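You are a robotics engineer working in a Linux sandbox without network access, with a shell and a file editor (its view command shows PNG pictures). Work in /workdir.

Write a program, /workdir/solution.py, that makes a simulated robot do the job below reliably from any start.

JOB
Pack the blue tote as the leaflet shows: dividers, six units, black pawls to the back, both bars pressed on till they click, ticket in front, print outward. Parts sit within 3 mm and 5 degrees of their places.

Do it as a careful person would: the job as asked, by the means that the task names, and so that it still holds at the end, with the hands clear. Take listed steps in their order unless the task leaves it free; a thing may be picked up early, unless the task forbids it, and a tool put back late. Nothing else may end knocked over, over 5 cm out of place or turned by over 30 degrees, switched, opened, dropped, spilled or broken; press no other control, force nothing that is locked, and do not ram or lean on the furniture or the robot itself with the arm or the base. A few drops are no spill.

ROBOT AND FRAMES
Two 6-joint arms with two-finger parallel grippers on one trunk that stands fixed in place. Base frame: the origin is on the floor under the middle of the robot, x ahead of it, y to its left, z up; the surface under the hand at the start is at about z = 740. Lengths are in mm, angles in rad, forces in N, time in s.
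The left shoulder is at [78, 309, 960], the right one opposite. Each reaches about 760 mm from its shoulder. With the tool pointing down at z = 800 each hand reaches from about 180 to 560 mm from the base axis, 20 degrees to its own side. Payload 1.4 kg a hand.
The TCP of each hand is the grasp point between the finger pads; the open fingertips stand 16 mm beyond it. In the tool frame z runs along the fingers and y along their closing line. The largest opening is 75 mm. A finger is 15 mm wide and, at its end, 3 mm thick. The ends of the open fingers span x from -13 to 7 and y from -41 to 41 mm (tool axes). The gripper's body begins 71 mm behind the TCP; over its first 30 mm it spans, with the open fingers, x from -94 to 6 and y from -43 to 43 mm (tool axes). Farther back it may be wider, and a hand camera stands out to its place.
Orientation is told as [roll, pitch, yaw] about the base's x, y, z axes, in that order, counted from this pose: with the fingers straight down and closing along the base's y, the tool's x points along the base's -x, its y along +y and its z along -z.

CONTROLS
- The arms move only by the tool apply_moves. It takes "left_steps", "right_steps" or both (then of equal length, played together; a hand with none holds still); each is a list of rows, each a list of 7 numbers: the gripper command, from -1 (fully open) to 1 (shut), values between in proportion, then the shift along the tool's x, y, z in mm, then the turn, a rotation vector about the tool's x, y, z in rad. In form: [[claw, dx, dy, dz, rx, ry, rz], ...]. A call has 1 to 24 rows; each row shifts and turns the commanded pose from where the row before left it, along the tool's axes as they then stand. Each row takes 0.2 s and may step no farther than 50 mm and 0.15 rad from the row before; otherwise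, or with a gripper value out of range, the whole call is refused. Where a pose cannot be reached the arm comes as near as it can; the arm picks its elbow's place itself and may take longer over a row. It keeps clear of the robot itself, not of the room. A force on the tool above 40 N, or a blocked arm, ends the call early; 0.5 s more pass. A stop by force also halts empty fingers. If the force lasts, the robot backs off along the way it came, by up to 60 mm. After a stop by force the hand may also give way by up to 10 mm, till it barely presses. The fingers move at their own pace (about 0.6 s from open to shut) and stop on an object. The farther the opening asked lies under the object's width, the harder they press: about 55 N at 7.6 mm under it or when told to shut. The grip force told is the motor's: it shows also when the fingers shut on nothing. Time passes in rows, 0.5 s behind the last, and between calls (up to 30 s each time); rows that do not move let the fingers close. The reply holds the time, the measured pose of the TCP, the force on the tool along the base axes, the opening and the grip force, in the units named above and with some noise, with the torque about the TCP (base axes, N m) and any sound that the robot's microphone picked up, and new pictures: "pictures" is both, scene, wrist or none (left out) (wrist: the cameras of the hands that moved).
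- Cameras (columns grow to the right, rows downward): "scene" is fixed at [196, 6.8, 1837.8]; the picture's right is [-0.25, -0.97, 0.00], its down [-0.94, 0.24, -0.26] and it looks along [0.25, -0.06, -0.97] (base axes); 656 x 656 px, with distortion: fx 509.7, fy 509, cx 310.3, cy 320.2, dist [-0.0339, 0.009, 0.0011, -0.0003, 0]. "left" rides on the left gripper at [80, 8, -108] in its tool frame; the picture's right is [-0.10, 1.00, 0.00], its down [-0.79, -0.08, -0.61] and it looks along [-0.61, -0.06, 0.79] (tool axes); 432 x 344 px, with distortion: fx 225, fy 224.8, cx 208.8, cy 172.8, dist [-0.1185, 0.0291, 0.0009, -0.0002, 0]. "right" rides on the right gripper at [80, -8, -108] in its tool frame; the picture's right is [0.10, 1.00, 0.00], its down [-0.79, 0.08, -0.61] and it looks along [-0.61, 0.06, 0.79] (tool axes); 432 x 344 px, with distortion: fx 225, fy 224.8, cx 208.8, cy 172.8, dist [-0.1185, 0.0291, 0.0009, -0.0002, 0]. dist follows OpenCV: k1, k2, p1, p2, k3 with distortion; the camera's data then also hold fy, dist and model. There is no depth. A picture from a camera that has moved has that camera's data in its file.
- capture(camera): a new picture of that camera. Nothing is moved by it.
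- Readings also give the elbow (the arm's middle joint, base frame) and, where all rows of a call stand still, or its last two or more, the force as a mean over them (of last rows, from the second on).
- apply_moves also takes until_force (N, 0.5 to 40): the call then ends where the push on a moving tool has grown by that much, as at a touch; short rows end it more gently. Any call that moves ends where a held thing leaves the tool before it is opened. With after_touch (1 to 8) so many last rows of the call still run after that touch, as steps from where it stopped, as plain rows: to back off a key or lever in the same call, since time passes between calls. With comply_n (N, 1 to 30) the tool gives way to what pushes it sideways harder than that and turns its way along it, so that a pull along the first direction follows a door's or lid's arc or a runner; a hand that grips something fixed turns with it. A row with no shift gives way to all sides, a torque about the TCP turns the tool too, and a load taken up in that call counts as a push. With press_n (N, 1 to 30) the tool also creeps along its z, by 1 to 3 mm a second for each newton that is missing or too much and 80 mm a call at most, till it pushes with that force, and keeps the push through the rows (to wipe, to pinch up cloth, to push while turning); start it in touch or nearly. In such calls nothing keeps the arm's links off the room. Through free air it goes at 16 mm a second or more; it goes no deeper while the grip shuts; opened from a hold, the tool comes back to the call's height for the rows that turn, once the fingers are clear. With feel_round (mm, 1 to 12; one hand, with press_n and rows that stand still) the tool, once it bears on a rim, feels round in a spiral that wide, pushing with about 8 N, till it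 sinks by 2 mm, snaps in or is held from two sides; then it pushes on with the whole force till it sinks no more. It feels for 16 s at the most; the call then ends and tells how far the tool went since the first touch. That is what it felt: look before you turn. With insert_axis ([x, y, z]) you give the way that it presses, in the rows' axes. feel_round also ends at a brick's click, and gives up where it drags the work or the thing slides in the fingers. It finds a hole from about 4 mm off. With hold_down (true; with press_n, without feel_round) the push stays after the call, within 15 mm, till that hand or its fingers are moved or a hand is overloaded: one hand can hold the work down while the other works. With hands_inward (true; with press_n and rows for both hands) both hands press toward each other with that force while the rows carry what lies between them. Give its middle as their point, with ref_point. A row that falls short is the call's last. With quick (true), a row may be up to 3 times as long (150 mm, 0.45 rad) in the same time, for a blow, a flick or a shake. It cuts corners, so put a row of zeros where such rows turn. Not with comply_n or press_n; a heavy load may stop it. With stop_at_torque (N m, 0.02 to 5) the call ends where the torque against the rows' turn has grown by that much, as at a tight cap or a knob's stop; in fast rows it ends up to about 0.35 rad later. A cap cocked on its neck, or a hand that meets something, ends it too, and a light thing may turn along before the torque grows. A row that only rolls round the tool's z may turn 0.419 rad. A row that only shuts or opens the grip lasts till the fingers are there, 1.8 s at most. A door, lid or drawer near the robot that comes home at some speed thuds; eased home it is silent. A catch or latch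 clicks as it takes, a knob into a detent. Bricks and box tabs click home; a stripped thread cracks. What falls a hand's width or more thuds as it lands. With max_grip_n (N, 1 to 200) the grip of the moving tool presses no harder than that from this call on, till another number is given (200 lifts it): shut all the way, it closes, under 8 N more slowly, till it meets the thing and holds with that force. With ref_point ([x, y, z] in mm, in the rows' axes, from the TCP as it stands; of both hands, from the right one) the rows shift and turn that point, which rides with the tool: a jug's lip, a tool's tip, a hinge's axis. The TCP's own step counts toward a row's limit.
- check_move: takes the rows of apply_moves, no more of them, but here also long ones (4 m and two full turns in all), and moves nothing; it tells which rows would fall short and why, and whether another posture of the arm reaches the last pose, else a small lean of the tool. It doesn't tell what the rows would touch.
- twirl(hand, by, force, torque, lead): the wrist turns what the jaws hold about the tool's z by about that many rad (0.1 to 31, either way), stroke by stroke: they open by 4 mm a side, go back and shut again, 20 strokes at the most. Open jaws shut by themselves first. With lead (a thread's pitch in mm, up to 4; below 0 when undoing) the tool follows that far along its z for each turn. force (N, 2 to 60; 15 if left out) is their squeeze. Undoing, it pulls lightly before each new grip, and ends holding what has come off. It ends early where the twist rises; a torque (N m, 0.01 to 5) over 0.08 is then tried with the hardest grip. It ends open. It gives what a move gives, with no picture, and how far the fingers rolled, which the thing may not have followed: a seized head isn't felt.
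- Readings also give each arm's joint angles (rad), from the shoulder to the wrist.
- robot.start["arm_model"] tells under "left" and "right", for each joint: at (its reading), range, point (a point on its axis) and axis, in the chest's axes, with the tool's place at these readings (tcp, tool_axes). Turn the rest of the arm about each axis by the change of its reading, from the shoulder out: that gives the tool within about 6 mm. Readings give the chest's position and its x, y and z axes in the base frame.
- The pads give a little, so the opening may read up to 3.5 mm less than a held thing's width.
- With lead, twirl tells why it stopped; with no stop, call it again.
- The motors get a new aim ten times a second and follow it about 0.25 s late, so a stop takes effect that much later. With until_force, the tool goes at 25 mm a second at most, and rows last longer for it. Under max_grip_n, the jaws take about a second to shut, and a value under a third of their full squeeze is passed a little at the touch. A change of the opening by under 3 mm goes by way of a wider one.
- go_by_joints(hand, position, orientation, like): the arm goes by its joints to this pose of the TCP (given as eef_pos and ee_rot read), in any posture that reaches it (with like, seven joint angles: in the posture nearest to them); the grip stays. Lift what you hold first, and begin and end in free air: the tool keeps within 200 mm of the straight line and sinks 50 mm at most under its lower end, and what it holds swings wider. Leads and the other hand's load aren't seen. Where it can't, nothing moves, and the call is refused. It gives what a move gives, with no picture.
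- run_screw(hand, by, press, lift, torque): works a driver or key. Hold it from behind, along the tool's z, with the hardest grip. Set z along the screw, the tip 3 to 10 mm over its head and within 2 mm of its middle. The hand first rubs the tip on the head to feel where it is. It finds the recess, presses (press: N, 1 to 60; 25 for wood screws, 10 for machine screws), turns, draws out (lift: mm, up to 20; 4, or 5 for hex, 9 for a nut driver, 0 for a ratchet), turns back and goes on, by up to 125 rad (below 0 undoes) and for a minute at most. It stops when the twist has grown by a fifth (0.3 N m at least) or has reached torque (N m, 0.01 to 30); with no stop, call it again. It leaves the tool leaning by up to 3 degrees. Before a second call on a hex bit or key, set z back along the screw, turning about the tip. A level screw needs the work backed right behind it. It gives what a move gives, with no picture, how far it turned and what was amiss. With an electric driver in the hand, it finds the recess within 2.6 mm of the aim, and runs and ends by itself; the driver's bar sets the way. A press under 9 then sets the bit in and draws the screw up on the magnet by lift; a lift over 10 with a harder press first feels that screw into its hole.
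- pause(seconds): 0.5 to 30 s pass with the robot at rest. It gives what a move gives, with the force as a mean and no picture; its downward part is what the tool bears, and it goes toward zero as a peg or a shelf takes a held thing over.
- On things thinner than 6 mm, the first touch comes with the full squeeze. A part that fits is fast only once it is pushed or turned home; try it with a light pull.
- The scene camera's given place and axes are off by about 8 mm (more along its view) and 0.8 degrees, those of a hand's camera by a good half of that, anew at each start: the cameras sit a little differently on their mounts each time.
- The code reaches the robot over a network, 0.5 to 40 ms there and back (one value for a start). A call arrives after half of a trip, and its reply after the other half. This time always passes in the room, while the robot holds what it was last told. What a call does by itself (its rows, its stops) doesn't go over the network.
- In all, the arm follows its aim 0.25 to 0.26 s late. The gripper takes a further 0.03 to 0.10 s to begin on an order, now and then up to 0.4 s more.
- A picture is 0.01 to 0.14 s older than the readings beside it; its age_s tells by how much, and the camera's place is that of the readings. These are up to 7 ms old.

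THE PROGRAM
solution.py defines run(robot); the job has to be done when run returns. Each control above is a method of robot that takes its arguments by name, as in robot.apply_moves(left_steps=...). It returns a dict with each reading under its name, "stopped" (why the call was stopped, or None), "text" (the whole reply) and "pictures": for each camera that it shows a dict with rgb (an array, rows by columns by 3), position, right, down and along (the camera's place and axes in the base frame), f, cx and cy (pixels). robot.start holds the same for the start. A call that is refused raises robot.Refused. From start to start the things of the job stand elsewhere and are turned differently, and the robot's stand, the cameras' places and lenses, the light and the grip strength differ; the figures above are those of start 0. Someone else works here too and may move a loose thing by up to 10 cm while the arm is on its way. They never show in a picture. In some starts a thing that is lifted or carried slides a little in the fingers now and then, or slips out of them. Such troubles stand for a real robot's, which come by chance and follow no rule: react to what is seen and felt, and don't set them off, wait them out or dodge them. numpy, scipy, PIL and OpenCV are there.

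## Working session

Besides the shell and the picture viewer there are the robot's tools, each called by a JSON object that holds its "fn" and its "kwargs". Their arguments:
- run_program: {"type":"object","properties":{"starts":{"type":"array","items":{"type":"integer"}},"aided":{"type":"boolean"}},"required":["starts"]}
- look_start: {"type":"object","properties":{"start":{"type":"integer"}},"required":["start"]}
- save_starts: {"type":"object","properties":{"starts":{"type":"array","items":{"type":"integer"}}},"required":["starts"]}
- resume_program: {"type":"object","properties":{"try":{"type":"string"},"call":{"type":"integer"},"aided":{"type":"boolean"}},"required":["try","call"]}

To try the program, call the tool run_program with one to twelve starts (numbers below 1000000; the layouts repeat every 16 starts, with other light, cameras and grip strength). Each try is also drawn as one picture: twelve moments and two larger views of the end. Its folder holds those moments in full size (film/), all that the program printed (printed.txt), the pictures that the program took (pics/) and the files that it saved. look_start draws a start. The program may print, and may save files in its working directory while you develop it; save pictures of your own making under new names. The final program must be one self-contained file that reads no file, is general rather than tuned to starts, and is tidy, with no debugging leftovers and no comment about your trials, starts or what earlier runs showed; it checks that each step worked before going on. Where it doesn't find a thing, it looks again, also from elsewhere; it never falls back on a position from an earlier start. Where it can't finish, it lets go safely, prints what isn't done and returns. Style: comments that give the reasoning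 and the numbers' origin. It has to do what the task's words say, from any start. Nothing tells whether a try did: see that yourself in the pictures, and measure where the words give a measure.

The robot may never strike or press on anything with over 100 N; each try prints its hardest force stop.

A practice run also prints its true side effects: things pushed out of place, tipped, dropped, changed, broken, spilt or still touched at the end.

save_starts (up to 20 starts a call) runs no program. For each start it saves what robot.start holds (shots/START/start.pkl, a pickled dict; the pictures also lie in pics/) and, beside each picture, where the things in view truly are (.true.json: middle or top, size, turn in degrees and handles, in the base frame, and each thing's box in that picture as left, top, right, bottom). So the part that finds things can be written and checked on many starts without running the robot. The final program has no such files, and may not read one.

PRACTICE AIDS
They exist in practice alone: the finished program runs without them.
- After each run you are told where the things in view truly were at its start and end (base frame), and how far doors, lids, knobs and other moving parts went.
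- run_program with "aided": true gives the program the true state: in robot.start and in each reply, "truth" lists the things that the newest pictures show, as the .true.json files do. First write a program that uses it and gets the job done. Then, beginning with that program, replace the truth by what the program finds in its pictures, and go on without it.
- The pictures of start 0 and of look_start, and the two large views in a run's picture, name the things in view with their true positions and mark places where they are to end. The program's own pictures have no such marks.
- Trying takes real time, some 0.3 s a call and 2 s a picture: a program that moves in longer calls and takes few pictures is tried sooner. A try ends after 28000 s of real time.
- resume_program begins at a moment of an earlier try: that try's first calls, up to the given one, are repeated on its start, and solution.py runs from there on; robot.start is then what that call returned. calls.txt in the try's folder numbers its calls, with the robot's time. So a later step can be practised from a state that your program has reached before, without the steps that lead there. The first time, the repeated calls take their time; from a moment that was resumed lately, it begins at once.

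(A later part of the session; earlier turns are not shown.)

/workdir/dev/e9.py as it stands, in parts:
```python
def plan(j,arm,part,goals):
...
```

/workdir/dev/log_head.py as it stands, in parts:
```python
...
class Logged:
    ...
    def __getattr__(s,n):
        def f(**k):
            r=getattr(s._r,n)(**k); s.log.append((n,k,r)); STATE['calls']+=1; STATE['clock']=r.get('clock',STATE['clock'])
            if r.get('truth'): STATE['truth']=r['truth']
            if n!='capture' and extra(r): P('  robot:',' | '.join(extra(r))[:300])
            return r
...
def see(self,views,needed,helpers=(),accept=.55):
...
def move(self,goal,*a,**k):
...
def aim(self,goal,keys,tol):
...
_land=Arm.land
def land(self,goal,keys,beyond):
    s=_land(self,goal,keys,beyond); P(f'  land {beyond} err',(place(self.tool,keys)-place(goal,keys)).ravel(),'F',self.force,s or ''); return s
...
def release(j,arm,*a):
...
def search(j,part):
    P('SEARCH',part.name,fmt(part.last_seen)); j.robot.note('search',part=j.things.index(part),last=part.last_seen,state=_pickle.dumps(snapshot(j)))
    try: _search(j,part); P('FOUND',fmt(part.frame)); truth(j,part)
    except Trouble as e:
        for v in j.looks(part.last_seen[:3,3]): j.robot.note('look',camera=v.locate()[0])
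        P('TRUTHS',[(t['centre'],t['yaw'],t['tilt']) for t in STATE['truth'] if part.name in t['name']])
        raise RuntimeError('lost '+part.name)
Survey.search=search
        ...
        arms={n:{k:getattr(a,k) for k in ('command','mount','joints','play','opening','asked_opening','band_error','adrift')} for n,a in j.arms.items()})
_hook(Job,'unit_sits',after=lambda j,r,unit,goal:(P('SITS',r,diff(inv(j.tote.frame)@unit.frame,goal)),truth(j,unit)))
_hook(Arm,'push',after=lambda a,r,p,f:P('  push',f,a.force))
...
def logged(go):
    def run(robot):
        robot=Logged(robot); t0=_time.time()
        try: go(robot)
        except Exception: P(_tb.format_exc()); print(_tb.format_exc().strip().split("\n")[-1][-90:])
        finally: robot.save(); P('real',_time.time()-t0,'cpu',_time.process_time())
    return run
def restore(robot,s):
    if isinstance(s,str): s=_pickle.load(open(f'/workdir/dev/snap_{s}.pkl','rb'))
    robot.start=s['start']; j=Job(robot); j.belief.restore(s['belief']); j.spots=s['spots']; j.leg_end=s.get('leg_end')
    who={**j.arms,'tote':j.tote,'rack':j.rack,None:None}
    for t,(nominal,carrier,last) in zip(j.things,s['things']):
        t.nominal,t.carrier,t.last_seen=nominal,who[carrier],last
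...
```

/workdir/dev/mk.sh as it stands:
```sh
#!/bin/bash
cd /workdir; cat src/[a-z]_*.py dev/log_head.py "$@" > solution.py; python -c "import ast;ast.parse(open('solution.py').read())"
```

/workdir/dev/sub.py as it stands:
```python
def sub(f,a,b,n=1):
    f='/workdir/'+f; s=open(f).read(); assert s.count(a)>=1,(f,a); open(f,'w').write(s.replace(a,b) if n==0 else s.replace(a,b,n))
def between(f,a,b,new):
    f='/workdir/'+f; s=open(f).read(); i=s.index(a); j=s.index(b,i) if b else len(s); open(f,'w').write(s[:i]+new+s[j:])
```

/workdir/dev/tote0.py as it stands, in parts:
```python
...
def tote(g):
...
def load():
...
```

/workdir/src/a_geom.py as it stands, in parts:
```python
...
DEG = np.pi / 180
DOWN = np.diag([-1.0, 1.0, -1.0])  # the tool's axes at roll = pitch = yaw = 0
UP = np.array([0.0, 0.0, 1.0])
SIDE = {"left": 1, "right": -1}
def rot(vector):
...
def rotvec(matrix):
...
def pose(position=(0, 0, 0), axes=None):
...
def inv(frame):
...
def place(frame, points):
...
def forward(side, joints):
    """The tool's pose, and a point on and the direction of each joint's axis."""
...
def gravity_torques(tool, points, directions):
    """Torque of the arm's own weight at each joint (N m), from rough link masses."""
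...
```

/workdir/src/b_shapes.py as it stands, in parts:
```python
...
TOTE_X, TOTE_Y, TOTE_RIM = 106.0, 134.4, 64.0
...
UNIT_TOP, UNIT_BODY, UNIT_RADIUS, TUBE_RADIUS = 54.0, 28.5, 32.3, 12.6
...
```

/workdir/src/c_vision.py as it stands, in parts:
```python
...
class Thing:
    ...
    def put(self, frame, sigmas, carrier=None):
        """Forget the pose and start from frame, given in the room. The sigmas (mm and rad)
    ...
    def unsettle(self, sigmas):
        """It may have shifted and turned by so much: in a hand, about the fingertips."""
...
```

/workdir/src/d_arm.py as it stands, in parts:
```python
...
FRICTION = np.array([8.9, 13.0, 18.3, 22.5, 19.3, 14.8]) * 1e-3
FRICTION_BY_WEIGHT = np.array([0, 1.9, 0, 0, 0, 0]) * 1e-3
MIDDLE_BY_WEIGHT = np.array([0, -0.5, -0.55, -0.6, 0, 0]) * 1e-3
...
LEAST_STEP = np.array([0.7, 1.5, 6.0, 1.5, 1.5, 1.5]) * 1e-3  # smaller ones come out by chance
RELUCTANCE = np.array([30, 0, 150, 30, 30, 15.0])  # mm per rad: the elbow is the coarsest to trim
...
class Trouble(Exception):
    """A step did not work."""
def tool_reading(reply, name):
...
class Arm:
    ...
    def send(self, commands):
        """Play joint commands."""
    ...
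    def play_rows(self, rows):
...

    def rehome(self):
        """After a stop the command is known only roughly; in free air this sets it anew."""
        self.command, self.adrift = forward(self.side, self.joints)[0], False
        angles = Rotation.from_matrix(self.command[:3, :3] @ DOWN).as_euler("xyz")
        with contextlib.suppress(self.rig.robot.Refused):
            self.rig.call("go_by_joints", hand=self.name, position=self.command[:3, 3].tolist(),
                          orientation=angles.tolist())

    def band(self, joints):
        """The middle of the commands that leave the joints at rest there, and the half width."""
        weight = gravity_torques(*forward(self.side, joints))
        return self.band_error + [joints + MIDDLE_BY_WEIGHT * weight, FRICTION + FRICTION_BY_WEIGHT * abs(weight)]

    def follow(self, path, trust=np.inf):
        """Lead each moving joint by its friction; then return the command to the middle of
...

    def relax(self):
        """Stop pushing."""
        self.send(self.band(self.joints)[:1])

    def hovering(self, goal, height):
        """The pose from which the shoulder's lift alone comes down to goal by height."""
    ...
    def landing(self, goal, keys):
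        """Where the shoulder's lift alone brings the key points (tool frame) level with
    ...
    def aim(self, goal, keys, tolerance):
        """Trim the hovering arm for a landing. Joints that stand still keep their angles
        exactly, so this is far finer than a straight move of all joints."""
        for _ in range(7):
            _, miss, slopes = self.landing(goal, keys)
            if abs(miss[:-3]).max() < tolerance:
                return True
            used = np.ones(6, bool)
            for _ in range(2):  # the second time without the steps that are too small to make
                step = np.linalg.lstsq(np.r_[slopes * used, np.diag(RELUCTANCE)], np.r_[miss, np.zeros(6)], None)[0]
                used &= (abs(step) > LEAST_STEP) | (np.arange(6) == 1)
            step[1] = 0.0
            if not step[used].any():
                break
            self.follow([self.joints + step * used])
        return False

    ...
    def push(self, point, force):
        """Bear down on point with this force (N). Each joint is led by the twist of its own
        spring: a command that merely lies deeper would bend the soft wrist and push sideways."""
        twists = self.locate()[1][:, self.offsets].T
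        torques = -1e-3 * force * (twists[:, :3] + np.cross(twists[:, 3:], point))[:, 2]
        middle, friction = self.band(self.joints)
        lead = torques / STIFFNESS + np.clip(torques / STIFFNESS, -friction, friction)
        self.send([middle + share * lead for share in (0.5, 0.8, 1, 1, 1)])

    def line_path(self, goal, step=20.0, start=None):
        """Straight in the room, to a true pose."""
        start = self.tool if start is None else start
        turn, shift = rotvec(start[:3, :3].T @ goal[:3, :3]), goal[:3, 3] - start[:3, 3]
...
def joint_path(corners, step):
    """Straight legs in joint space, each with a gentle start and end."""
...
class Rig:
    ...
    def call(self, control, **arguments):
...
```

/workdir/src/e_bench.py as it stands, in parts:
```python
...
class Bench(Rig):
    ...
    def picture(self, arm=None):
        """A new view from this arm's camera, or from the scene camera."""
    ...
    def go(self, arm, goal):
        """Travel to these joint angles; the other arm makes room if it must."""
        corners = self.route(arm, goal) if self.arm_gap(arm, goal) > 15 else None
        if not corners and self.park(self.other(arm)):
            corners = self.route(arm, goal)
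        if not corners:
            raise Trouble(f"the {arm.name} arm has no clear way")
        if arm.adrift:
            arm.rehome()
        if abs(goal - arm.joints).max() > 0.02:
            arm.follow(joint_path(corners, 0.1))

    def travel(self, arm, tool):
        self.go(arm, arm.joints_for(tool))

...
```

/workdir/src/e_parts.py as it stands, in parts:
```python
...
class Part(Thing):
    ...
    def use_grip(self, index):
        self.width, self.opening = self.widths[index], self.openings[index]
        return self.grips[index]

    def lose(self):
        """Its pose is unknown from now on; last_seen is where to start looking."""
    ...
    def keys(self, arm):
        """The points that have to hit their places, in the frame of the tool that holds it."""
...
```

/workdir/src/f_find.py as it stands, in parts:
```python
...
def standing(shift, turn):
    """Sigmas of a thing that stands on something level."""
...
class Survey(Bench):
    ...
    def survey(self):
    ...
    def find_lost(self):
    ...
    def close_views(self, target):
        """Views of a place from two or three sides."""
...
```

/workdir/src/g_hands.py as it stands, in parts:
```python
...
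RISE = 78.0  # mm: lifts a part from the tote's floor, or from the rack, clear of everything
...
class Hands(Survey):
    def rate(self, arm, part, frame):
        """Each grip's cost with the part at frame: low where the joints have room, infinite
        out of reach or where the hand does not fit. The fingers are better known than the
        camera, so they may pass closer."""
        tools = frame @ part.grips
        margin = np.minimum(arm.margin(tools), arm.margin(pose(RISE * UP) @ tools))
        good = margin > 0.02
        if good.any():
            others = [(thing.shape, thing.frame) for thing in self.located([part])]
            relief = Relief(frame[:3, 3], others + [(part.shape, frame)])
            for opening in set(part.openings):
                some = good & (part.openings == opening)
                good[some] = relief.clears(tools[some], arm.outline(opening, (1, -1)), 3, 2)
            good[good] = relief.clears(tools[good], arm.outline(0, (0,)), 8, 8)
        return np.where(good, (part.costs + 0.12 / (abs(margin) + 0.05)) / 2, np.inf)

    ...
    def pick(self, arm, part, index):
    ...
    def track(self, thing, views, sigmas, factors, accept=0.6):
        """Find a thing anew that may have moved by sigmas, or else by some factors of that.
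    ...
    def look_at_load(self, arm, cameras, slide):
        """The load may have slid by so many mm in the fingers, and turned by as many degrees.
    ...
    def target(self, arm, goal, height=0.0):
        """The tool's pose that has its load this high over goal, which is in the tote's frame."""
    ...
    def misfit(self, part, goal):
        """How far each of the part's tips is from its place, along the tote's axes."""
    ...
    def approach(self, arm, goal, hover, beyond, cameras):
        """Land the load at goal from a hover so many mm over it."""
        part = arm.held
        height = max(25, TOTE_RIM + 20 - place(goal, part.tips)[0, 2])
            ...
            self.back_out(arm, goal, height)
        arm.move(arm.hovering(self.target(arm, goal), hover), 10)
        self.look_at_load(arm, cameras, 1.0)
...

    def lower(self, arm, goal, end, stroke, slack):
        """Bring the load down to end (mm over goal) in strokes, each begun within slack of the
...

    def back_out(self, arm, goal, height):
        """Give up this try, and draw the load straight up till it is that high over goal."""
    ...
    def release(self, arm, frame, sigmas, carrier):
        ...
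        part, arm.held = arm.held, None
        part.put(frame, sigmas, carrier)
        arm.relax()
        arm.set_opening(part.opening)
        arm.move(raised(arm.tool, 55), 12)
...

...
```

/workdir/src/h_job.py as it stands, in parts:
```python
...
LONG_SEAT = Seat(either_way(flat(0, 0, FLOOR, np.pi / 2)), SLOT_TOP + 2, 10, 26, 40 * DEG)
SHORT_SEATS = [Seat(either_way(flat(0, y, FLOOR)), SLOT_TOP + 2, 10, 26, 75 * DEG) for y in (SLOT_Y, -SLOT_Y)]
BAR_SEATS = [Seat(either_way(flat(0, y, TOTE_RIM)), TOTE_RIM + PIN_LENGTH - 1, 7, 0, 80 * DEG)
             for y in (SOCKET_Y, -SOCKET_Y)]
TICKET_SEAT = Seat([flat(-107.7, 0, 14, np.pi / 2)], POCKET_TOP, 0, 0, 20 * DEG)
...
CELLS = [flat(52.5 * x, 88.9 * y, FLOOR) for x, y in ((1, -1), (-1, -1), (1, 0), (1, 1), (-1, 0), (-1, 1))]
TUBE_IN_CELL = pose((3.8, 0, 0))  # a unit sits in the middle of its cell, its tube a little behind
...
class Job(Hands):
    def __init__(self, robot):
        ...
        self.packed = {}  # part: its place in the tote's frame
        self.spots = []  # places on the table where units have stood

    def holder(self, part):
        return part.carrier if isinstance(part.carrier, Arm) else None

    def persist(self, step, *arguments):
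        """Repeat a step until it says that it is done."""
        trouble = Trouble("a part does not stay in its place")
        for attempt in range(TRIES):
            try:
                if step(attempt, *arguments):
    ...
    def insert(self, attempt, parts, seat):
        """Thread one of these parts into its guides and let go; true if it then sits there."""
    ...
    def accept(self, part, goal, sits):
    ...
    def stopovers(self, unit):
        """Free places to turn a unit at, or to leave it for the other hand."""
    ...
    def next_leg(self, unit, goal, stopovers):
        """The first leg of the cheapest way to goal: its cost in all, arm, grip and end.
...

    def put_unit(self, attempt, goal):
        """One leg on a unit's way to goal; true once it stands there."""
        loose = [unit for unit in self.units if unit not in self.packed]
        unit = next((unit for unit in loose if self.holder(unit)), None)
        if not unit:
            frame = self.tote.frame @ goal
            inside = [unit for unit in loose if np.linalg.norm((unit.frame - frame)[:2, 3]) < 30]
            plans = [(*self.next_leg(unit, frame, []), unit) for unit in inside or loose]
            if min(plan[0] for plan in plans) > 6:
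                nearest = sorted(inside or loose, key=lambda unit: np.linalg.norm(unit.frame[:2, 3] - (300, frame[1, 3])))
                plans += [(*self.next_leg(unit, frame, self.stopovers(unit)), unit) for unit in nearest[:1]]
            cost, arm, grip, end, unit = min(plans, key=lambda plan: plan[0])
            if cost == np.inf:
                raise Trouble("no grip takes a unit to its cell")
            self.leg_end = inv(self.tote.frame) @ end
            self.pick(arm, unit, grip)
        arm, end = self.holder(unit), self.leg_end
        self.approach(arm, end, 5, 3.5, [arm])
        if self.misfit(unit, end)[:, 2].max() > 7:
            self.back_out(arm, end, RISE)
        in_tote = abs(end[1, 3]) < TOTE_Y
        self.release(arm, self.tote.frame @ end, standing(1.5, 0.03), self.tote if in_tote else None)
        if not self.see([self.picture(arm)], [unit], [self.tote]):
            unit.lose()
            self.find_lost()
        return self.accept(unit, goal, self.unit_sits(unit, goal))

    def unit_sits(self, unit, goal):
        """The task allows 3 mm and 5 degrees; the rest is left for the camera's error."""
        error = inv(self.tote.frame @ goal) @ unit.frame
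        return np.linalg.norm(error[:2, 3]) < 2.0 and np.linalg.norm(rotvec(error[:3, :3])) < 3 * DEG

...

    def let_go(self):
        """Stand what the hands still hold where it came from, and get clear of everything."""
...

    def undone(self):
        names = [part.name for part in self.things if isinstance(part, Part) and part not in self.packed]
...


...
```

```bash
cd /workdir/dev; cat > an4.py <<'EOF'
from lib import *
O=pickle.load(open('an.pkl','rb')); np.set_printoptions(precision=1,suppress=True,linewidth=190)
G={}
for o in O:
    cs=o['cs']
    if len(cs)<5 or len(cs)==25 or abs(cs[-2]-cs[-3]).max()>1e-6 or abs(np.array(o['F']))[2]>3: continue
    s=SIDE[o['name']]; h=np.sign(cs[-2]-cs[-1])*(abs(cs[-2]-cs[-1])>.004); use=(h*(o['q']-o['q0'])>.02)
    if not use[2]: continue
    tool,P,D=forward(s,cs[-2]); w=gravity_torques(tool,P,D)
    e=cs[-2]-o['q']-MIDDLE_BY_WEIGHT*w-h*(FRICTION+FRICTION_BY_WEIGHT*abs(w))
    G.setdefault((o['run'],o['name']),[]).append((o['c'],e[2]*130*np.sin(o['q'][2]-.24)))
rows=[]
for k,v in G.items():
    v=np.array(v); m=[np.median(x) for x in np.array_split(v[:,1],max(1,len(v)//9))]
    print(k[0][-7:],k[1][0],np.array(m)); rows.append([m[0],m[len(m)//2],m[-1]])
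print(np.std(rows,0),np.mean(rows,0))
EOF
python an4.py
```

```text
start16 l [0.4 0.3 0.3 0.5 0.4 1.3]
start16 r [ 0.6  0.3  0.6  0.4 -0.1 -0.3 -0.  -1.1  0.3  0.5  0.4  0.6  0.5  0.5]
start17 l [-0.1 -0.2  0.3  0.1 -0.2 -0.3 -0.3]
start17 r [0.1 0.3 0.8 1.1 1.  1.6 1.2]
start18 l [-0.2 -0.8 -1.1 -1.4 -1.3 -1.6 -1.1 -1.9]
start18 r [ 0.1 -0.1  0.2 -0.1 -0.  -0.4 -0.6]
start19 l [-0.8 -1.4 -1.1 -0.3 -0.4  0.   0.1 -0.1  0.2 -0.1]
start19 r [-0.4 -0.9 -0.6 -1.3 -1.6 -1.5 -0.8]
start21 l [ 0.2 -0.1 -0.2  0.1 -0.1 -0.5  0. ]
start21 r [-0.1 -0.6 -0.4 -0.1]
start22 l [-0.1  0.2  0.7  1.   0.8  0.5  1.   0.8  0.8  2. ]
start22 r [-0.  -0.  -0.4 -0.1 -0.2  0.4  0.2]
start23 l [0.6 0.6 0.3 0.6 0.7 1.4 1.  1.2 1.4]
start23 r [-0.2 -1.  -1.5 -1.8 -2.  -1.9 -1.5]
start24 l [ 0.1 -0.  -0.1  0.   0.   1.   0.6  0.5  0.8  0.9]
start24 r [-0.2 -0.9 -0.   0.1 -0.6 -0.9 -0.4 -0.2]
start26 l [0.2 0.2 0.6 0.6 0.6 0.9 0.3 0.6 0.7]
start26 r [-0.2 -0.7 -0.9 -0.2 -0.5 -0.8 -0.4]
start29 l [ 0.3 -0.3 -0.7 -0.5 -0.3 -0.1 -0.3  0.5  0.1]
start29 r [-0.2 -0.2 -0.5 -0.6 -0.3]
start30 l [-0.1 -0.7 -0.3 -1.  -1.4  0.   0.2 -0.3 -0.6]
start30 r [0.6 0.8 0.7 0.5 0.6 0.9 1.2 1.3 1.7 1.7 1.7 1.7 1.  1.4 1.4]
start31 l [-0.  -0.2 -0.6 -0.8 -1.3 -1.  -0.9 -0.8]
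start31 r [-0.1 -1.1 -0.5 -0.5 -1.4]
start25 l [ 0.1  0.2  0.  -0.2 -0.7 -0.2 -0.8]
start25 r [0.2]
_start9 l [-0.   0.7  1.   3.7]
_start9 r [ 0.3 -0.6  0.1]
[0.3 0.8 1.1] [ 0.  -0.2  0.1]
```

```bash
cd /workdir; cat > dev/x4.py <<'EOF'
def go(robot):
    np.set_printoptions(precision=1,suppress=True,linewidth=220)
    j=Job(robot); a=j.left; rng=np.random.default_rng(1)
    R=lambda:tool_reading(robot.log[-1][2],'left')
    def raw(row,n):
        for k in range(n): a.command=a.command@pose(row[1:4],rot(row[4:]))
        a.play_rows([row]*n)
    def creep(tag,pre,row,calls):
        raw(pre,2); t0=R()
        for k in range(calls): raw(row,24)
        d=inv(t0)@R(); P(tag,d[:3,3],rotvec(d[:3,:3])*1e3,'expected',np.array(row[1:])*24*calls*[1,1,1,1e3,1e3,1e3])
    far=[np.array([0.0,0.7,0.62,1.2,1.57,0]),np.array([0.3,0.8,0.62,0.8,0.9,-1.0])]
    def offset(tag):
        out=[]
        for q0 in far:
            a.send(list(joint_path([a.joints,q0],0.1))); e=[]
            for k in range(12): a.send([q0+[0,0,0,0,0,.02*(-1)**k],q0-[0,0,0,0,0,.02*(-1)**k]]); e.append(a.joints[2]-q0[2])
            out.append(np.mean(e[2:])*-48)
        P(tag,'radial offset',np.array(out))
    def rehome():
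        t=STATE['clock']; q=np.array([-0.3,0.2,1.6,1.2,np.pi/2,0]); a.follow(joint_path([a.joints,q],0.1)); q0=a.joints; t=STATE['clock']
        j.call('go_by_joints',hand='left',position=a.command[:3,3].tolist(),orientation=Rotation.from_matrix(a.command[:3,:3]@DOWN).as_euler('xyz').tolist(),like=np.insert(a.joints,2,0).tolist())
        P('rehome',STATE['clock']-t,(a.joints-q0)*1e3)
    offset('start')
    for rep in range(2):
        for k in range(16):
            q=np.array([-0.3,0.2,1.3,1.0,np.pi/2,0])+rng.uniform(-1,1,6)*[.5,.2,.3,.3,.6,1.5]; a.follow(joint_path([a.joints,q],0.1))
        offset('travelled'); rehome(); offset('rehomed')
    rehome()
    creep('shift',[-1,0,8,0,0,0,0],[-1,0,.04,0,0,0,0],5)
    creep('roll.4',[-1,0,0,0,0,0,.03],[-1,0,0,0,0,0,.0004],4)
    creep('roll.04',[-1,0,0,0,0,0,.03],[-1,0,0,0,0,0,.00004],14)
run=logged(go)
EOF
dev/mk.sh dev/x4.py
```

```text
(no output)
```

{"fn": "run_program", "kwargs": {"starts": [9], "aided": true}}

```text
start 9: the program ran to its end; ended at 443 s after 204 calls; force stops 0; side effects: none; picture: runs/025_start9/film.png
truly, at the start (base frame, mm): long divider middle [540.0, -303.0, 777.0], turned 0.0 degrees; short divider middle [575.0, -227.0, 777.0], turned 0.0 degrees; short divider middle [570.0, -281.0, 777.0], turned 0.0 degrees; finished ratchet unit middle [446.0, 178.0, 767.0], turned -5.0 degrees; finished ratchet unit middle [434.0, 288.0, 767.0], turned -5.0 degrees; finished ratchet unit middle [559.0, 181.0, 767.0], turned 178.0 degrees; finished ratchet unit middle [562.0, 306.0, 767.0], turned 11.0 degrees; finished ratchet unit middle [704.0, 196.0, 767.0], turned 4.0 degrees; finished ratchet unit middle [814.0, 222.0, 767.0], turned 178.0 degrees;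 lot ticket middle [428.0, -248.0, 789.0], turned -90.0 degrees; yellow stacking bar middle [540.0, -341.0, 753.0], turned -90.0 degrees; yellow stacking bar middle [540.0, -381.0, 753.0], turned -90.0 degrees; folded blue t-shirt middle [419.0, 553.0, 769.0], turned -89.0 degrees; folded blue t-shirt middle [426.0, 556.0, 749.0], turned -91.0 degrees; jack board middle [404.0, -767.0, 755.0], turned -90.0 degrees; jack board middle [470.0, -767.0, 755.0], turned -90.0 degrees
truly, at the end (base frame, mm): long divider middle [540.0, -303.0, 777.0], turned 0.0 degrees; short divider middle [575.0, -227.0, 777.0], turned 0.0 degrees; short divider middle [570.0, -281.0, 777.0], turned 0.0 degrees; finished ratchet unit middle [446.0, 178.0, 767.0], turned -5.0 degrees; finished ratchet unit middle [434.0, 288.0, 767.0], turned -5.0 degrees; finished ratchet unit middle [559.0, 181.0, 767.0], turned 178.0 degrees; finished ratchet unit middle [562.0, 306.0, 767.0], turned 11.0 degrees; finished ratchet unit middle [704.0, 196.0, 767.0], turned 4.0 degrees; finished ratchet unit middle [814.0, 222.0, 767.0], turned 178.0 degrees; lot ticket middle [428.0, -248.0, 789.0], turned -90.0 degrees; yellow stacking bar middle [540.0, -341.0, 753.0], turned -90.0 degrees; yellow stacking bar middle [540.0, -381.0, 753.0], turned -90.0 degrees; folded blue t-shirt middle [419.0, 553.0, 769.0], turned -89.0 degrees; folded blue t-shirt middle [426.0, 556.0, 749.0], turned -91.0 degrees; jack board middle [404.0, -767.0, 755.0], turned -90.0 degrees; jack board middle [470.0, -767.0, 755.0], turned -90.0 degrees
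```

```bash
cd /workdir; cat runs/025_start9/log.txt | cut -c1-220
```

```text
[26 33s] start radial offset [-0.5 -0.3]
[70 127s] travelled radial offset [-0.4 -0.2]
[73 134s] rehome 0.6999999999999886 [ 0.1  0.4 -0.4  0.1  0.   0.1]
[99 166s] rehomed radial offset [ 0.1 -0.2]
[146 273s] travelled radial offset [-0.5 -1.1]
[149 280s] rehome 0.7000000000000455 [ 0.9 -0.3  0.   0.3  0.1  0.8]
[175 311s] rehomed radial offset [-0.6 -0.5]
[178 318s] rehome 0.6999999999999886 [ 0.7  0.1 -0.2  0.   0.1  0.7]
[184 346s] shift [-0.5  1.5 -1. ] [ 0.4 -4.   3. ] expected [0.  4.8 0.  0.  0.  0. ]
[189 368s] roll.4 [-0.8  0.8 -0.3] [ 1.7 -2.3 31.6] expected [ 0.   0.   0.   0.   0.  38.4]
[204 443s] roll.04 [-0.  -0.4 -0.5] [ 2.3 -0.3 15.8] expected [ 0.   0.   0.   0.   0.  13.4]
[204 443s] real 303.36236023902893 cpu 3.802843323
```

```bash
cd /workdir; grep -h -H -E "TROUBLE|SEARCH|FOUND" runs/01[3567]_*/log.txt | sed 's/runs\///;s/\/log.txt//' | cut -c1-130 | grep -v -E "does not go in" | head -60; cat dev/ed.py | head -12
```

```text
013_start1:[149 271s] TROUBLE the unit is not seen in the hand
013_start1:[155 279s] TROUBLE the unit is not seen in the hand
013_start1:[161 288s] TROUBLE the unit is not seen in the hand
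013_start1:[435 736s] TROUBLE the ticket is not seen in its place
015_start0:[218 383s] TROUBLE a unit is not seen where it was set down
015_start0:[218 383s] SEARCH unit [ 498.  -177.4  744.2] r[ 0.  -0.  -0.2]
015_start0:    try: _search(j,part); P('FOUND',fmt(part.frame)); truth(j,part)
015_start10:[75 175s] TROUBLE the short divider is not where it was
015_start10:[75 175s] SEARCH short divider [ 555.9 -130.9  752. ] r[ 0.  -0.  -0.1]
015_start10:    try: _search(j,part); P('FOUND',fmt(part.frame)); truth(j,part)
015_start115:[373 654s] TROUBLE the unit is not seen in the hand
015_start115:[376 658s] TROUBLE the unit is not seen in the hand
015_start115:[379 660s] TROUBLE the unit is not seen in the hand
015_start115:[381 660s] TROUBLE the unit is not seen in the hand
015_start115:[383 660s] TROUBLE the unit is not seen in the hand
015_start115:[385 660s] TROUBLE the unit is not seen in the hand
015_start115:[387 660s] TROUBLE the unit is not seen in the hand
015_start115:[389 660s] TROUBLE the unit is not seen in the hand
015_start13:[119 261s] TROUBLE the short divider is not where it was
015_start13:[119 261s] SEARCH short divider [ 410.  -128.1  751.9] r[-0.   0.   0.6]
015_start13:    try: _search(j,part); P('FOUND',fmt(part.frame)); truth(j,part)
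015_start2:[86 192s] TROUBLE the short divider is not seen in the hand
015_start2:[95 202s] TROUBLE the short divider is not seen in the hand
015_start3:[151 282s] TROUBLE the unit is not seen in the hand
015_start3:[153 282s] TROUBLE the unit is not seen in the hand
015_start3:[155 282s] TROUBLE the unit is not seen in the hand
015_start3:[157 282s] TROUBLE the unit is not seen in the hand
015_start3:[184 328s] TROUBLE the unit is not seen in the hand
015_start3:[186 328s] TROUBLE the unit is not seen in the hand
015_start3:[188 328s] TROUBLE the unit is not seen in the hand
015_start3:[190 328s] TROUBLE the unit is not seen in the hand
015_start3:[192 328s] TROUBLE the unit is not seen in the hand
015_start3:[194 328s] TROUBLE the unit is not seen in the hand
015_start3:[196 328s] TROUBLE the unit is not seen in the hand
015_start3:[198 328s] TROUBLE the unit is not seen in the hand
015_start4:[172 305s] TROUBLE the unit is not where it was
015_start4:[172 305s] SEARCH unit [504.4 223.9 740.1] r[ 0.  -0.  11.8]
015_start4:[174 311s] FOUND [566.4 203.9 740. ] r[ 0.  0. 15.]
015_start6:[69 154s] TROUBLE the short divider is not where it was
015_start6:[69 154s] SEARCH short divider [ 515.5 -283.   751.8] r[ 0.1 -0.   1.9]
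015_start6:    try: _search(j,part); P('FOUND',fmt(part.frame)); truth(j,part)
015_start8:[247 469s] TROUBLE a unit is not seen where it was set down
015_start8:[247 469s] SEARCH unit [556.   60.8 743.6] r[-0.1 -0.2  0.5]
015_start8:    try: _search(j,part); P('FOUND',fmt(part.frame)); truth(j,part)
017_start16:[601 1054s] TROUBLE the ticket is not seen in the hand
017_start21:[361 663s] TROUBLE the right arm did not get there: None
017_start23:[278 480s] SEARCH unit [606.8 -72.  744.2] r[0.1 0.1 0.4]
017_start23:[289 509s] FOUND [607.5 -73.7 745. ] r[-0.7 -0.4  1.3]
017_start23:[544 946s] TROUBLE the right arm did not get there: None
017_start30:[313 552s] TROUBLE the unit is not where it was
017_start30:[313 552s] SEARCH unit [430.8 120.3 740. ] r[  -0.    -0.  -166.9]
017_start30:[320 568s] FOUND [430.6 120.6 740.1] r[  -0.1   -0.2 -167.3]
017_start30:[348 616s] SEARCH unit [430.5 120.3 740. ] r[ 0.  0. 45.]
017_start30:[356 639s] FOUND [432.  121.1 740. ] r[ 0.  -0.1 44.6]
017_start30:[388 696s] TROUBLE the unit is not where it was
017_start30:[388 696s] SEARCH unit [425.9 237.2 740. ] r[  0.    0.  159.2]
017_start30:[396 716s] FOUND [426.9 238.4 740. ] r[  0.2  -0.1 159.8]
017_start30:[436 800s] TROUBLE the unit is not where it was
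017_start30:[436 800s] SEARCH unit [556.5 244.8 740. ] r[  -0.    -0.  -177.3]
017_start30:[444 820s] FOUND [557.7 245.5 740.1] r[  -1.1   -0.1 -175.8]
from sub import *
f='src/e_parts.py'
between(f,'class Part(Thing):','    def lose(','''class Part(Thing):
    """grips are tool poses in the part's frame. Each has its cost, the width that the fingers
    close on, and the opening that they come down with."""

    just_found = False  # by a search, which sees more than the look before a grip

    def set_grips(self, rows):
        self.grips, self.costs, self.widths, self.openings = (np.array(column) for column in zip(*rows))
        self.use_grip(0)
```

```bash
cd /workdir; cp -r src bak/src_d; cat > dev/ed.py <<'EOF'
from sub import *
f='src/d_arm.py'
between(f,'    def rehome(self):','    def band(','''    def rehome(self):
        """Rows only tell changes, so the sum kept here drifts from the robot's command by a
        millimetre or two in a job, and by more at a stop. A move by joints to where the arm
        already stands sets the command anew. Only in free air."""
        self.command, self.adrift = forward(self.side, self.band(self.joints)[0])[0], False
        angles = Rotation.from_matrix(self.command[:3, :3] @ DOWN).as_euler("xyz")
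        with contextlib.suppress(self.rig.robot.Refused):
            self.rig.call("go_by_joints", hand=self.name, position=self.command[:3, 3].tolist(),
                          orientation=angles.tolist(), like=np.insert(self.joints, 2, 0.0).tolist())

''')
between(f,'        for _ in range(7):\n            _, miss','    def land(','''        hover = (self.landing(goal, keys)[0] - self.joints)[1]
        for _ in range(7):
            joints, miss, slopes = self.landing(goal, keys)
            if abs(miss[:-3]).max() < tolerance:
                return True
            used = np.ones(6, bool)
            for _ in range(2):  # the second time without the steps that are too small to make
                step = np.linalg.lstsq(np.r_[slopes * used, np.diag(RELUCTANCE)], np.r_[miss, np.zeros(6)], None)[0]
                used &= (abs(step) > LEAST_STEP) | (np.arange(6) == 1)
            sunk = joints[1] + step[1] - hover - self.joints[1]
            step[1] = sunk if abs(sunk) > 0.005 else 0.0  # the shoulder keeps the height, to 3 mm
            if not step[used].any():
                break
            self.follow([self.joints + step * used])
        return False

''')
sub(f,'''    def relax(self):
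        """Stop pushing."""
        self.send(self.band(self.joints)[:1])

''','')
sub(f,'''        self.send([middle + share * lead for share in (0.5, 0.8, 1, 1, 1)])''','''        self.send([middle + share * lead for share in (0.5, 0.8, 1, 1, 1)])

    def relax(self):
        """Stop pushing."""
        self.send(self.band(self.joints)[:1])''')
f='src/e_bench.py'
sub(f,'''            arm.follow(joint_path(corners, 0.1))

    def travel''','''            arm.follow(joint_path(corners, 0.1))
            arm.rehome()

    def travel''')
f='src/e_parts.py'
sub(f,'''        self.width, self.opening = self.widths[index], self.openings[index]
        return self.grips[index]
''','''        self.grip, self.width, self.opening = self.grips[index], self.widths[index], self.openings[index]
        return self.grip

    def distrust_grip(self):
        """Make the last grip dearer, and those within some 20 mm and 20 degrees of it."""
        unlike = np.linalg.norm((self.grips - self.grip) * (2, 2, 2, 0.05), axis=(1, 2))
        self.costs += 3 * np.exp(-unlike**2)
''')
f='src/g_hands.py'
sub(f,'0.12 / (abs(margin) + 0.05)','0.2 / (abs(margin) + 0.05)')
between(f,'        arm.move(arm.hovering(self.target(arm, goal), hover), 10)','    def lower(','''        for _ in range(3):  # a nearly straight elbow wanders by chance, and spoils some landings
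            arm.move(arm.hovering(self.target(arm, goal), hover), 10)
            self.look_at_load(arm, cameras, 1.0)
            arm.aim(self.target(arm, goal), part.keys(arm), 0.6)
            arm.land(self.target(arm, goal), part.keys(arm), beyond)
            if np.linalg.norm(self.misfit(part, goal)[:, :2], axis=1).max() < 1.7:
                return

''')
sub(f,'''        part.put(frame, sigmas, carrier)
        arm.relax()
''','''        part.put(frame, sigmas, carrier)
''')
f='src/h_job.py'
between(f,'    def put_unit(','    def unit_sits','''    def put_unit(self, attempt, goal):
        """One leg on a unit's way to goal; true once it stands there."""
        loose = [unit for unit in self.units if unit not in self.packed]
        unit = next((unit for unit in loose if self.holder(unit)), None)
        if unit:  # its last landing failed: once more, then back to where it came from
            self.leg_ends = self.leg_ends[1:] or self.leg_ends
        else:
            frame = self.tote.frame @ goal
            inside = [unit for unit in loose if np.linalg.norm((unit.frame - frame)[:2, 3]) < 30]
            plans = [(*self.next_leg(unit, frame, []), unit) for unit in inside or loose]
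            if min(plan[0] for plan in plans) > 6.5:
                nearest = sorted(inside or loose, key=lambda unit: np.linalg.norm(unit.frame[:2, 3] - (300, frame[1, 3])))
                plans += [(*self.next_leg(unit, frame, self.stopovers(unit)), unit) for unit in nearest[:1]]
            cost, arm, grip, end, unit = min(plans, key=lambda plan: plan[0])
            if cost == np.inf:
                raise Trouble("no grip takes a unit to its cell")
            self.leg_ends = [inv(self.tote.frame) @ frame for frame in (end, end, unit.frame)]
            self.pick(arm, unit, grip)
        arm, end = self.holder(unit), self.leg_ends[0]
        self.approach(arm, end, 5, 3.5, [arm])
        if self.misfit(unit, end)[:, 2].max() > 7:
            unit.distrust_grip()
            self.back_out(arm, end, RISE)
        in_tote = abs(end[1, 3]) < TOTE_Y
        self.release(arm, self.tote.frame @ end + 0.0, standing(1.5, 0.03), self.tote if in_tote else None)
        if not self.see([self.picture(arm)], [unit], [self.tote]):
            unit.lose()
            self.find_lost()
        return self.accept(unit, goal, self.unit_sits(unit, goal))

'''.replace(' + 0.0',''))
between(f,'    def unit_sits','    def let_go','''    def unit_sits(self, unit, goal, share=0.67):
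        """Whether it is within this share of the 3 mm and 5 degrees that the task allows; the
        rest is left for the camera's error."""
        error = inv(self.tote.frame @ goal) @ unit.frame
        return max(np.linalg.norm(error[:2, 3]) / 3, np.linalg.norm(rotvec(error[:3, :3])) / (5 * DEG)) < share

    def inspect_units(self, attempt):
        """The hands have worked close beside them, so look at all once more before the bars go on."""
        for unit, goal in list(self.packed.items()):
            if unit in self.units:
                unit.unsettle(standing(0.5, 0.01))
        views = self.close_views(place(self.tote.frame, (0, 0, UNIT_BODY)))
        for unit in self.units:
            goal = self.packed[unit]
            if self.track(unit, views, standing(1, 0.02), (1, 5), 0.5) and not self.unit_sits(unit, goal, 0.9):
                del self.packed[unit]
                self.persist(self.put_unit, goal)
        return True

    def pack(self):
        self.survey()
        self.find_lost()
        self.spots = [unit.frame[:2, 3] for unit in self.units]
        while self.steps:
            self.persist(*self.steps[0][1:])
            self.steps.pop(0)

''')
sub(f,'''        for unit, goal in list(self.packed.items()):
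            if unit in self.units:
                unit.unsettle(standing(0.5, 0.01))
''','')
sub(f,'''        self.spots = []  # places on the table where units have stood
''','''        self.spots = []  # places on the table where units have stood
        self.leg_ends = []  # where the unit in the hand is to be set down, try by try
        self.steps = [("long divider", self.insert, [self.long], LONG_SEAT)]  # those still to do
        self.steps += [("short divider", self.insert, self.shorts, seat) for seat in SHORT_SEATS]
        self.steps += [("unit", self.put_unit, cell @ TUBE_IN_CELL) for cell in CELLS]
        self.steps += [("check of the units", self.inspect_units)]
        for seat in BAR_SEATS:
            self.steps += [("bar", self.insert, self.bars, seat), ("click of a bar", self.latch_bar, seat.places[0])]
        self.steps += [("ticket", self.insert, [self.ticket], TICKET_SEAT)]
''')
between(f,'    def undone',None,'''
def run(robot):
    job = Job(robot)
    try:
        job.pack()
    except (Trouble, robot.Refused) as trouble:
        counts = collections.Counter(step[0] for step in job.steps)
        print(f"Not finished: {trouble}. Not done: {', '.join(f'{n} x {name}' for name, n in counts.items())}.")
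    finally:
        job.let_go()
''')
f='dev/log_head.py'
sub(f,"after=lambda j,r,unit,goal:(P('SITS'","after=lambda j,r,unit,goal,*a:(P('SITS'")
sub(f,"raise RuntimeError('lost '+part.name)","raise")
EOF
cd dev; python ed.py; cd ..; cat > dev/full.py <<'EOF'
def go(robot):
    j=Job(robot)
    try: j.pack(); P('DONE')
    except Trouble as e: P('GAVE UP',e); print('GAVE UP',e,[s[0] for s in j.steps][:1])
    j.let_go()
run=logged(go)
EOF
dev/mk.sh dev/full.py; sed -n '/def let_go/,$p' src/h_job.py
```

```text
    def let_go(self):
        """Stand what the hands still hold where it came from, and get clear of everything."""
        for arm in self.arms.values():
            with contextlib.suppress(Trouble):
                if arm.held:
                    goal = inv(self.tote.frame) @ arm.held.taken_from
                    self.travel(arm, self.target(arm, goal, RISE))
                    self.lower(arm, goal, -2, 10, 1.4)
            with contextlib.suppress(Trouble):
                if arm.held:
                    self.release(arm, arm.held.frame, np.zeros(6), None)
                self.park(arm)


def run(robot):
    job = Job(robot)
    try:
        job.pack()
    except (Trouble, robot.Refused) as trouble:
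        counts = collections.Counter(step[0] for step in job.steps)
        print(f"Not finished: {trouble}. Not done: {', '.join(f'{n} x {name}' for name, n in counts.items())}.")
    finally:
        job.let_go()
```

```bash
cd /workdir/dev; cat > ed.py <<'EOF'
from sub import *
f='src/d_arm.py'
between(f,'        self.command, self.adrift = forward(self.side, self.band','    def band(','''        command = forward(self.side, self.band(self.joints)[0])[0]
        angles = Rotation.from_matrix(command[:3, :3] @ DOWN).as_euler("xyz")
        with contextlib.suppress(self.rig.robot.Refused):
            self.rig.call("go_by_joints", hand=self.name, position=command[:3, 3].tolist(),
                          orientation=angles.tolist(), like=np.insert(self.joints, 2, 0.0).tolist())
            self.command, self.adrift = command, False

''')
f='dev/log_head.py'
sub(f,"            r=getattr(s._r,n)(**k); s.log","            try: r=getattr(s._r,n)(**k)\n            except s.Refused as e: P('REFUSED',n,str(e)[:200]); raise\n            s.log")
EOF
python ed.py; cd ..; dev/mk.sh dev/full.py
```

```text
(no output)
```

{"fn": "run_program", "kwargs": {"starts": [9,20,27,28,30], "aided": true}}

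```text
start 9: the program ran to its end; ended at 1071 s after 591 calls; force stops 0; side effects: none; picture: runs/026_start9/film.png
truly, at the start (base frame, mm): long divider middle [540.0, -303.0, 777.0], turned 0.0 degrees; short divider middle [575.0, -227.0, 777.0], turned 0.0 degrees; short divider middle [570.0, -281.0, 777.0], turned 0.0 degrees; finished ratchet unit middle [446.0, 178.0, 767.0], turned -5.0 degrees; finished ratchet unit middle [434.0, 288.0, 767.0], turned -5.0 degrees; finished ratchet unit middle [559.0, 181.0, 767.0], turned 178.0 degrees; finished ratchet unit middle [562.0, 306.0, 767.0], turned 11.0 degrees; finished ratchet unit middle [704.0, 196.0, 767.0], turned 4.0 degrees; finished ratchet unit middle [814.0, 222.0, 767.0], turned 178.0 degrees; lot ticket middle [428.0, -248.0, 789.0], turned -90.0 degrees; yellow stacking bar middle [540.0, -341.0, 753.0], turned -90.0 degrees; yellow stacking bar middle [540.0, -381.0, 753.0], turned -90.0 degrees; folded blue t-shirt middle [419.0, 553.0, 769.0], turned -89.0 degrees; folded blue t-shirt middle [426.0, 556.0, 749.0], turned -91.0 degrees; jack board middle [404.0, -767.0, 755.0], turned -90.0 degrees; jack board middle [470.0, -767.0, 755.0], turned -90.0 degrees
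truly, at the end (base frame, mm): long divider middle [552.0, -35.0, 769.0], turned 90.0 degrees; short divider middle [553.0, -79.0, 769.0], turned 0.0 degrees; short divider middle [552.0, 10.0, 769.0], turned 0.0 degrees; finished ratchet unit middle [604.0, -123.0, 771.0], turned -180.0 degrees; finished ratchet unit middle [605.0, -34.0, 771.0], turned -180.0 degrees; finished ratchet unit middle [500.0, -124.0, 771.0], turned 180.0 degrees; finished ratchet unit middle [602.0, 55.0, 771.0], turned -180.0 degrees; finished ratchet unit middle [499.0, -35.0, 771.0], turned -180.0 degrees; finished ratchet unit middle [843.0, 220.0, 767.0], turned 128.0 degrees; lot ticket middle [428.0, -248.0, 789.0], turned -90.0 degrees; yellow stacking bar middle [540.0, -341.0, 753.0], turned -90.0 degrees; yellow stacking bar middle [540.0, -381.0, 753.0], turned -90.0 degrees; folded blue t-shirt middle [419.0, 553.0, 769.0], turned -89.0 degrees; folded blue t-shirt middle [426.0, 556.0, 749.0], turned -91.0 degrees; jack board middle [404.0, -767.0, 755.0], turned -90.0 degrees; jack board middle [470.0, -767.0, 755.0], turned -90.0 degrees
GAVE UP no grip takes a unit to its cell ['unit']

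start 20: the program ran to its end; ended at 924 s after 524 calls; force stops 0; side effects: none; picture: runs/026_start20/film.png
truly, at the start (base frame, mm): long divider middle [490.0, -253.0, 777.0], turned 0.0 degrees; short divider middle [525.0, -177.0, 777.0], turned 0.0 degrees; short divider middle [500.0, -225.0, 777.0], turned -3.0 degrees; finished ratchet unit middle [380.0, 238.0, 767.0], turned 5.0 degrees; finished ratchet unit middle [402.0, 348.0, 767.0], turned 0.0 degrees; finished ratchet unit middle [501.0, 224.0, 767.0], turned -168.0 degrees; finished ratchet unit middle [516.0, 328.0, 767.0], turned 6.0 degrees; finished ratchet unit middle [653.0, 242.0, 767.0], turned -5.0 degrees; finished ratchet unit middle [683.0, 361.0, 767.0], turned -175.0 degrees; lot ticket middle [378.0, -198.0, 789.0], turned -90.0 degrees; yellow stacking bar middle [490.0, -291.0, 753.0], turned -90.0 degrees; yellow stacking bar middle [490.0, -331.0, 753.0], turned -90.0 degrees; folded blue t-shirt middle [368.0, 603.0, 769.0], turned -89.0 degrees; folded blue t-shirt middle [375.0, 606.0, 749.0], turned -91.0 degrees; jack board middle [354.0, -717.0, 755.0], turned -90.0 degrees; jack board middle [420.0, -717.0, 755.0], turned -90.0 degrees
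truly, at the end (base frame, mm): long divider middle [502.0, 16.0, 769.0], turned 90.0 degrees; short divider middle [502.0, 60.0, 769.0], turned 0.0 degrees; short divider middle [503.0, -29.0, 769.0], turned 0.0 degrees; finished ratchet unit middle [556.0, 104.0, 771.0], turned -179.0 degrees; finished ratchet unit middle [449.0, -74.0, 771.0], turned -180.0 degrees; finished ratchet unit middle [555.0, -73.0, 771.0], turned 179.0 degrees; finished ratchet unit middle [448.0, 14.0, 771.0], turned -179.0 degrees; finished ratchet unit middle [449.0, 105.0, 771.0], turned -180.0 degrees; finished ratchet unit middle [553.0, 15.0, 771.0], turned 180.0 degrees; lot ticket middle [394.0, 16.0, 791.0], turned -90.0 degrees; yellow stacking bar middle [502.0, -73.0, 805.0], turned -90.0 degrees; yellow stacking bar middle [502.0, 105.0, 805.0], turned -90.0 degrees; folded blue t-shirt middle [368.0, 603.0, 769.0], turned -89.0 degrees; folded blue t-shirt middle [375.0, 606.0, 749.0], turned -91.0 degrees; jack board middle [354.0, -717.0, 755.0], turned -90.0 degrees; jack board middle [420.0, -717.0, 755.0], turned -90.0 degrees

start 27: the program ran to its end; ended at 104 s after 38 calls; force stops 0; side effects: none; picture: runs/026_start27/film.png
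truly, at the start (base frame, mm): long divider middle [540.0, -253.0, 777.0], turned 0.0 degrees; short divider middle [575.0, -177.0, 777.0], turned 0.0 degrees; short divider middle [570.0, -211.0, 777.0], turned -4.0 degrees; finished ratchet unit middle [425.0, 238.0, 767.0], turned -7.0 degrees; finished ratchet unit middle [442.0, 361.0, 767.0], turned -3.0 degrees; finished ratchet unit middle [552.0, 234.0, 767.0], turned 168.0 degrees; finished ratchet unit middle [573.0, 354.0, 767.0], turned 6.0 degrees; finished ratchet unit middle [687.0, 237.0, 767.0], turned 0.0 degrees; finished ratchet unit middle [701.0, 362.0, 767.0], turned 177.0 degrees; lot ticket middle [428.0, -198.0, 789.0], turned -90.0 degrees; yellow stacking bar middle [540.0, -291.0, 753.0], turned -90.0 degrees; yellow stacking bar middle [540.0, -331.0, 753.0], turned -90.0 degrees; folded blue t-shirt middle [419.0, 603.0, 769.0], turned -89.0 degrees; folded blue t-shirt middle [426.0, 606.0, 749.0], turned -91.0 degrees; jack board middle [404.0, -717.0, 755.0], turned -90.0 degrees; jack board middle [470.0, -717.0, 755.0], turned -90.0 degrees
truly, at the end (base frame, mm): long divider middle [540.0, -253.0, 777.0], turned 0.0 degrees; short divider middle [575.0, -177.0, 777.0], turned 0.0 degrees; short divider middle [570.0, -211.0, 777.0], turned -4.0 degrees; finished ratchet unit middle [425.0, 238.0, 767.0], turned -7.0 degrees; finished ratchet unit middle [442.0, 361.0, 767.0], turned -3.0 degrees; finished ratchet unit middle [552.0, 234.0, 767.0], turned 168.0 degrees; finished ratchet unit middle [573.0, 354.0, 767.0], turned 6.0 degrees; finished ratchet unit middle [687.0, 237.0, 767.0], turned 0.0 degrees; finished ratchet unit middle [701.0, 362.0, 767.0], turned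 177.0 degrees; lot ticket middle [428.0, -198.0, 789.0], turned -90.0 degrees; yellow stacking bar middle [540.0, -291.0, 753.0], turned -90.0 degrees; yellow stacking bar middle [540.0, -331.0, 753.0], turned -90.0 degrees; folded blue t-shirt middle [419.0, 603.0, 769.0], turned -89.0 degrees; folded blue t-shirt middle [426.0, 606.0, 749.0], turned -91.0 degrees; jack board middle [404.0, -717.0, 755.0], turned -90.0 degrees; jack board middle [470.0, -717.0, 755.0], turned -90.0 degrees
GAVE UP a unit was not found ['long divider']

start 28: the program ran to its end; ended at 826 s after 470 calls; force stops 0; side effects: none; picture: runs/026_start28/film.png
truly, at the start (base frame, mm): long divider middle [440.0, -253.0, 777.0], turned 0.0 degrees; short divider middle [467.0, -188.0, 777.0], turned -4.0 degrees; short divider middle [475.0, -215.0, 777.0], turned 0.0 degrees; finished ratchet unit middle [335.0, 234.0, 767.0], turned 15.0 degrees; finished ratchet unit middle [333.0, 351.0, 767.0], turned 3.0 degrees; finished ratchet unit middle [472.0, 226.0, 767.0], turned -173.0 degrees; finished ratchet unit middle [463.0, 363.0, 767.0], turned 5.0 degrees; finished ratchet unit middle [587.0, 237.0, 767.0], turned 0.0 degrees; finished ratchet unit middle [619.0, 344.0, 767.0], turned -178.0 degrees; lot ticket middle [328.0, -198.0, 789.0], turned -90.0 degrees; yellow stacking bar middle [440.0, -291.0, 753.0], turned -90.0 degrees; yellow stacking bar middle [440.0, -331.0, 753.0], turned -90.0 degrees; folded blue t-shirt middle [319.0, 603.0, 769.0], turned -89.0 degrees; folded blue t-shirt middle [326.0, 606.0, 749.0], turned -91.0 degrees; jack board middle [304.0, -717.0, 755.0], turned -90.0 degrees; jack board middle [370.0, -717.0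, 755.0], turned -90.0 degrees
truly, at the end (base frame, mm): long divider middle [453.0, 15.0, 769.0], turned 90.0 degrees; short divider middle [453.0, -30.0, 769.0], turned 0.0 degrees; short divider middle [453.0, 59.0, 769.0], turned 0.0 degrees; finished ratchet unit middle [399.0, 15.0, 771.0], turned -180.0 degrees; finished ratchet unit middle [399.0, -73.0, 771.0], turned -180.0 degrees; finished ratchet unit middle [505.0, -74.0, 771.0], turned -180.0 degrees; finished ratchet unit middle [504.0, 104.0, 771.0], turned -179.0 degrees; finished ratchet unit middle [398.0, 104.0, 771.0], turned 180.0 degrees; finished ratchet unit middle [504.0, 15.0, 771.0], turned -180.0 degrees; lot ticket middle [344.0, 15.0, 791.0], turned -90.0 degrees; yellow stacking bar middle [452.0, -74.0, 805.0], turned -90.0 degrees; yellow stacking bar middle [452.0, 104.0, 805.0], turned -90.0 degrees; jack board middle [304.0, -717.0, 755.0], turned -90.0 degrees; jack board middle [370.0, -717.0, 755.0], turned -90.0 degrees; jack board middle [304.0, -777.0, 755.0], turned -90.0 degrees; blue tote middle [452.0, 15.0, 772.0], turned -90.0 degrees

start 30: the program ran to its end; ended at 1080 s after 620 calls; force stops 0; side effects: none; picture: runs/026_start30/film.png
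truly, at the start (base frame, mm): long divider middle [540.0, -353.0, 777.0], turned 0.0 degrees; short divider middle [564.0, -289.0, 777.0], turned -2.0 degrees; short divider middle [575.0, -315.0, 777.0], turned 0.0 degrees; finished ratchet unit middle [435.0, 132.0, 767.0], turned 13.0 degrees; finished ratchet unit middle [429.0, 247.0, 767.0], turned -20.0 degrees; finished ratchet unit middle [565.0, 135.0, 767.0], turned 167.0 degrees; finished ratchet unit middle [560.0, 257.0, 767.0], turned 5.0 degrees; finished ratchet unit middle [704.0, 145.0, 767.0], turned 4.0 degrees; finished ratchet unit middle [725.0, 254.0, 767.0], turned -170.0 degrees; lot ticket middle [428.0, -298.0, 789.0], turned -90.0 degrees; yellow stacking bar middle [540.0, -391.0, 753.0], turned -90.0 degrees; yellow stacking bar middle [540.0, -431.0, 753.0], turned -90.0 degrees; folded blue t-shirt middle [419.0, 503.0, 769.0], turned -89.0 degrees; folded blue t-shirt middle [426.0, 506.0, 749.0], turned -91.0 degrees; blue tote middle [552.0, -85.0, 772.0], turned -90.0 degrees
truly, at the end (base frame, mm): long divider middle [553.0, -85.0, 769.0], turned 90.0 degrees; short divider middle [553.0, -41.0, 769.0], turned 0.0 degrees; short divider middle [554.0, -130.0, 769.0], turned 0.0 degrees; finished ratchet unit middle [499.0, -173.0, 771.0], turned 180.0 degrees; finished ratchet unit middle [605.0, -86.0, 771.0], turned -180.0 degrees; finished ratchet unit middle [604.0, -173.0, 771.0], turned 179.0 degrees; finished ratchet unit middle [604.0, 4.0, 771.0], turned -179.0 degrees; finished ratchet unit middle [499.0, 4.0, 771.0], turned -180.0 degrees; finished ratchet unit middle [502.0, -86.0, 771.0], turned 180.0 degrees; lot ticket middle [445.0, -86.0, 791.0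], turned -90.0 degrees; yellow stacking bar middle [553.0, 4.0, 805.0], turned -90.0 degrees; yellow stacking bar middle [553.0, -174.0, 805.0], turned -90.0 degrees; folded blue t-shirt middle [419.0, 503.0, 769.0], turned -89.0 degrees; folded blue t-shirt middle [426.0, 506.0, 749.0], turned -91.0 degrees; jack board middle [404.0, -817.0, 755.0], turned -90.0 degrees
```

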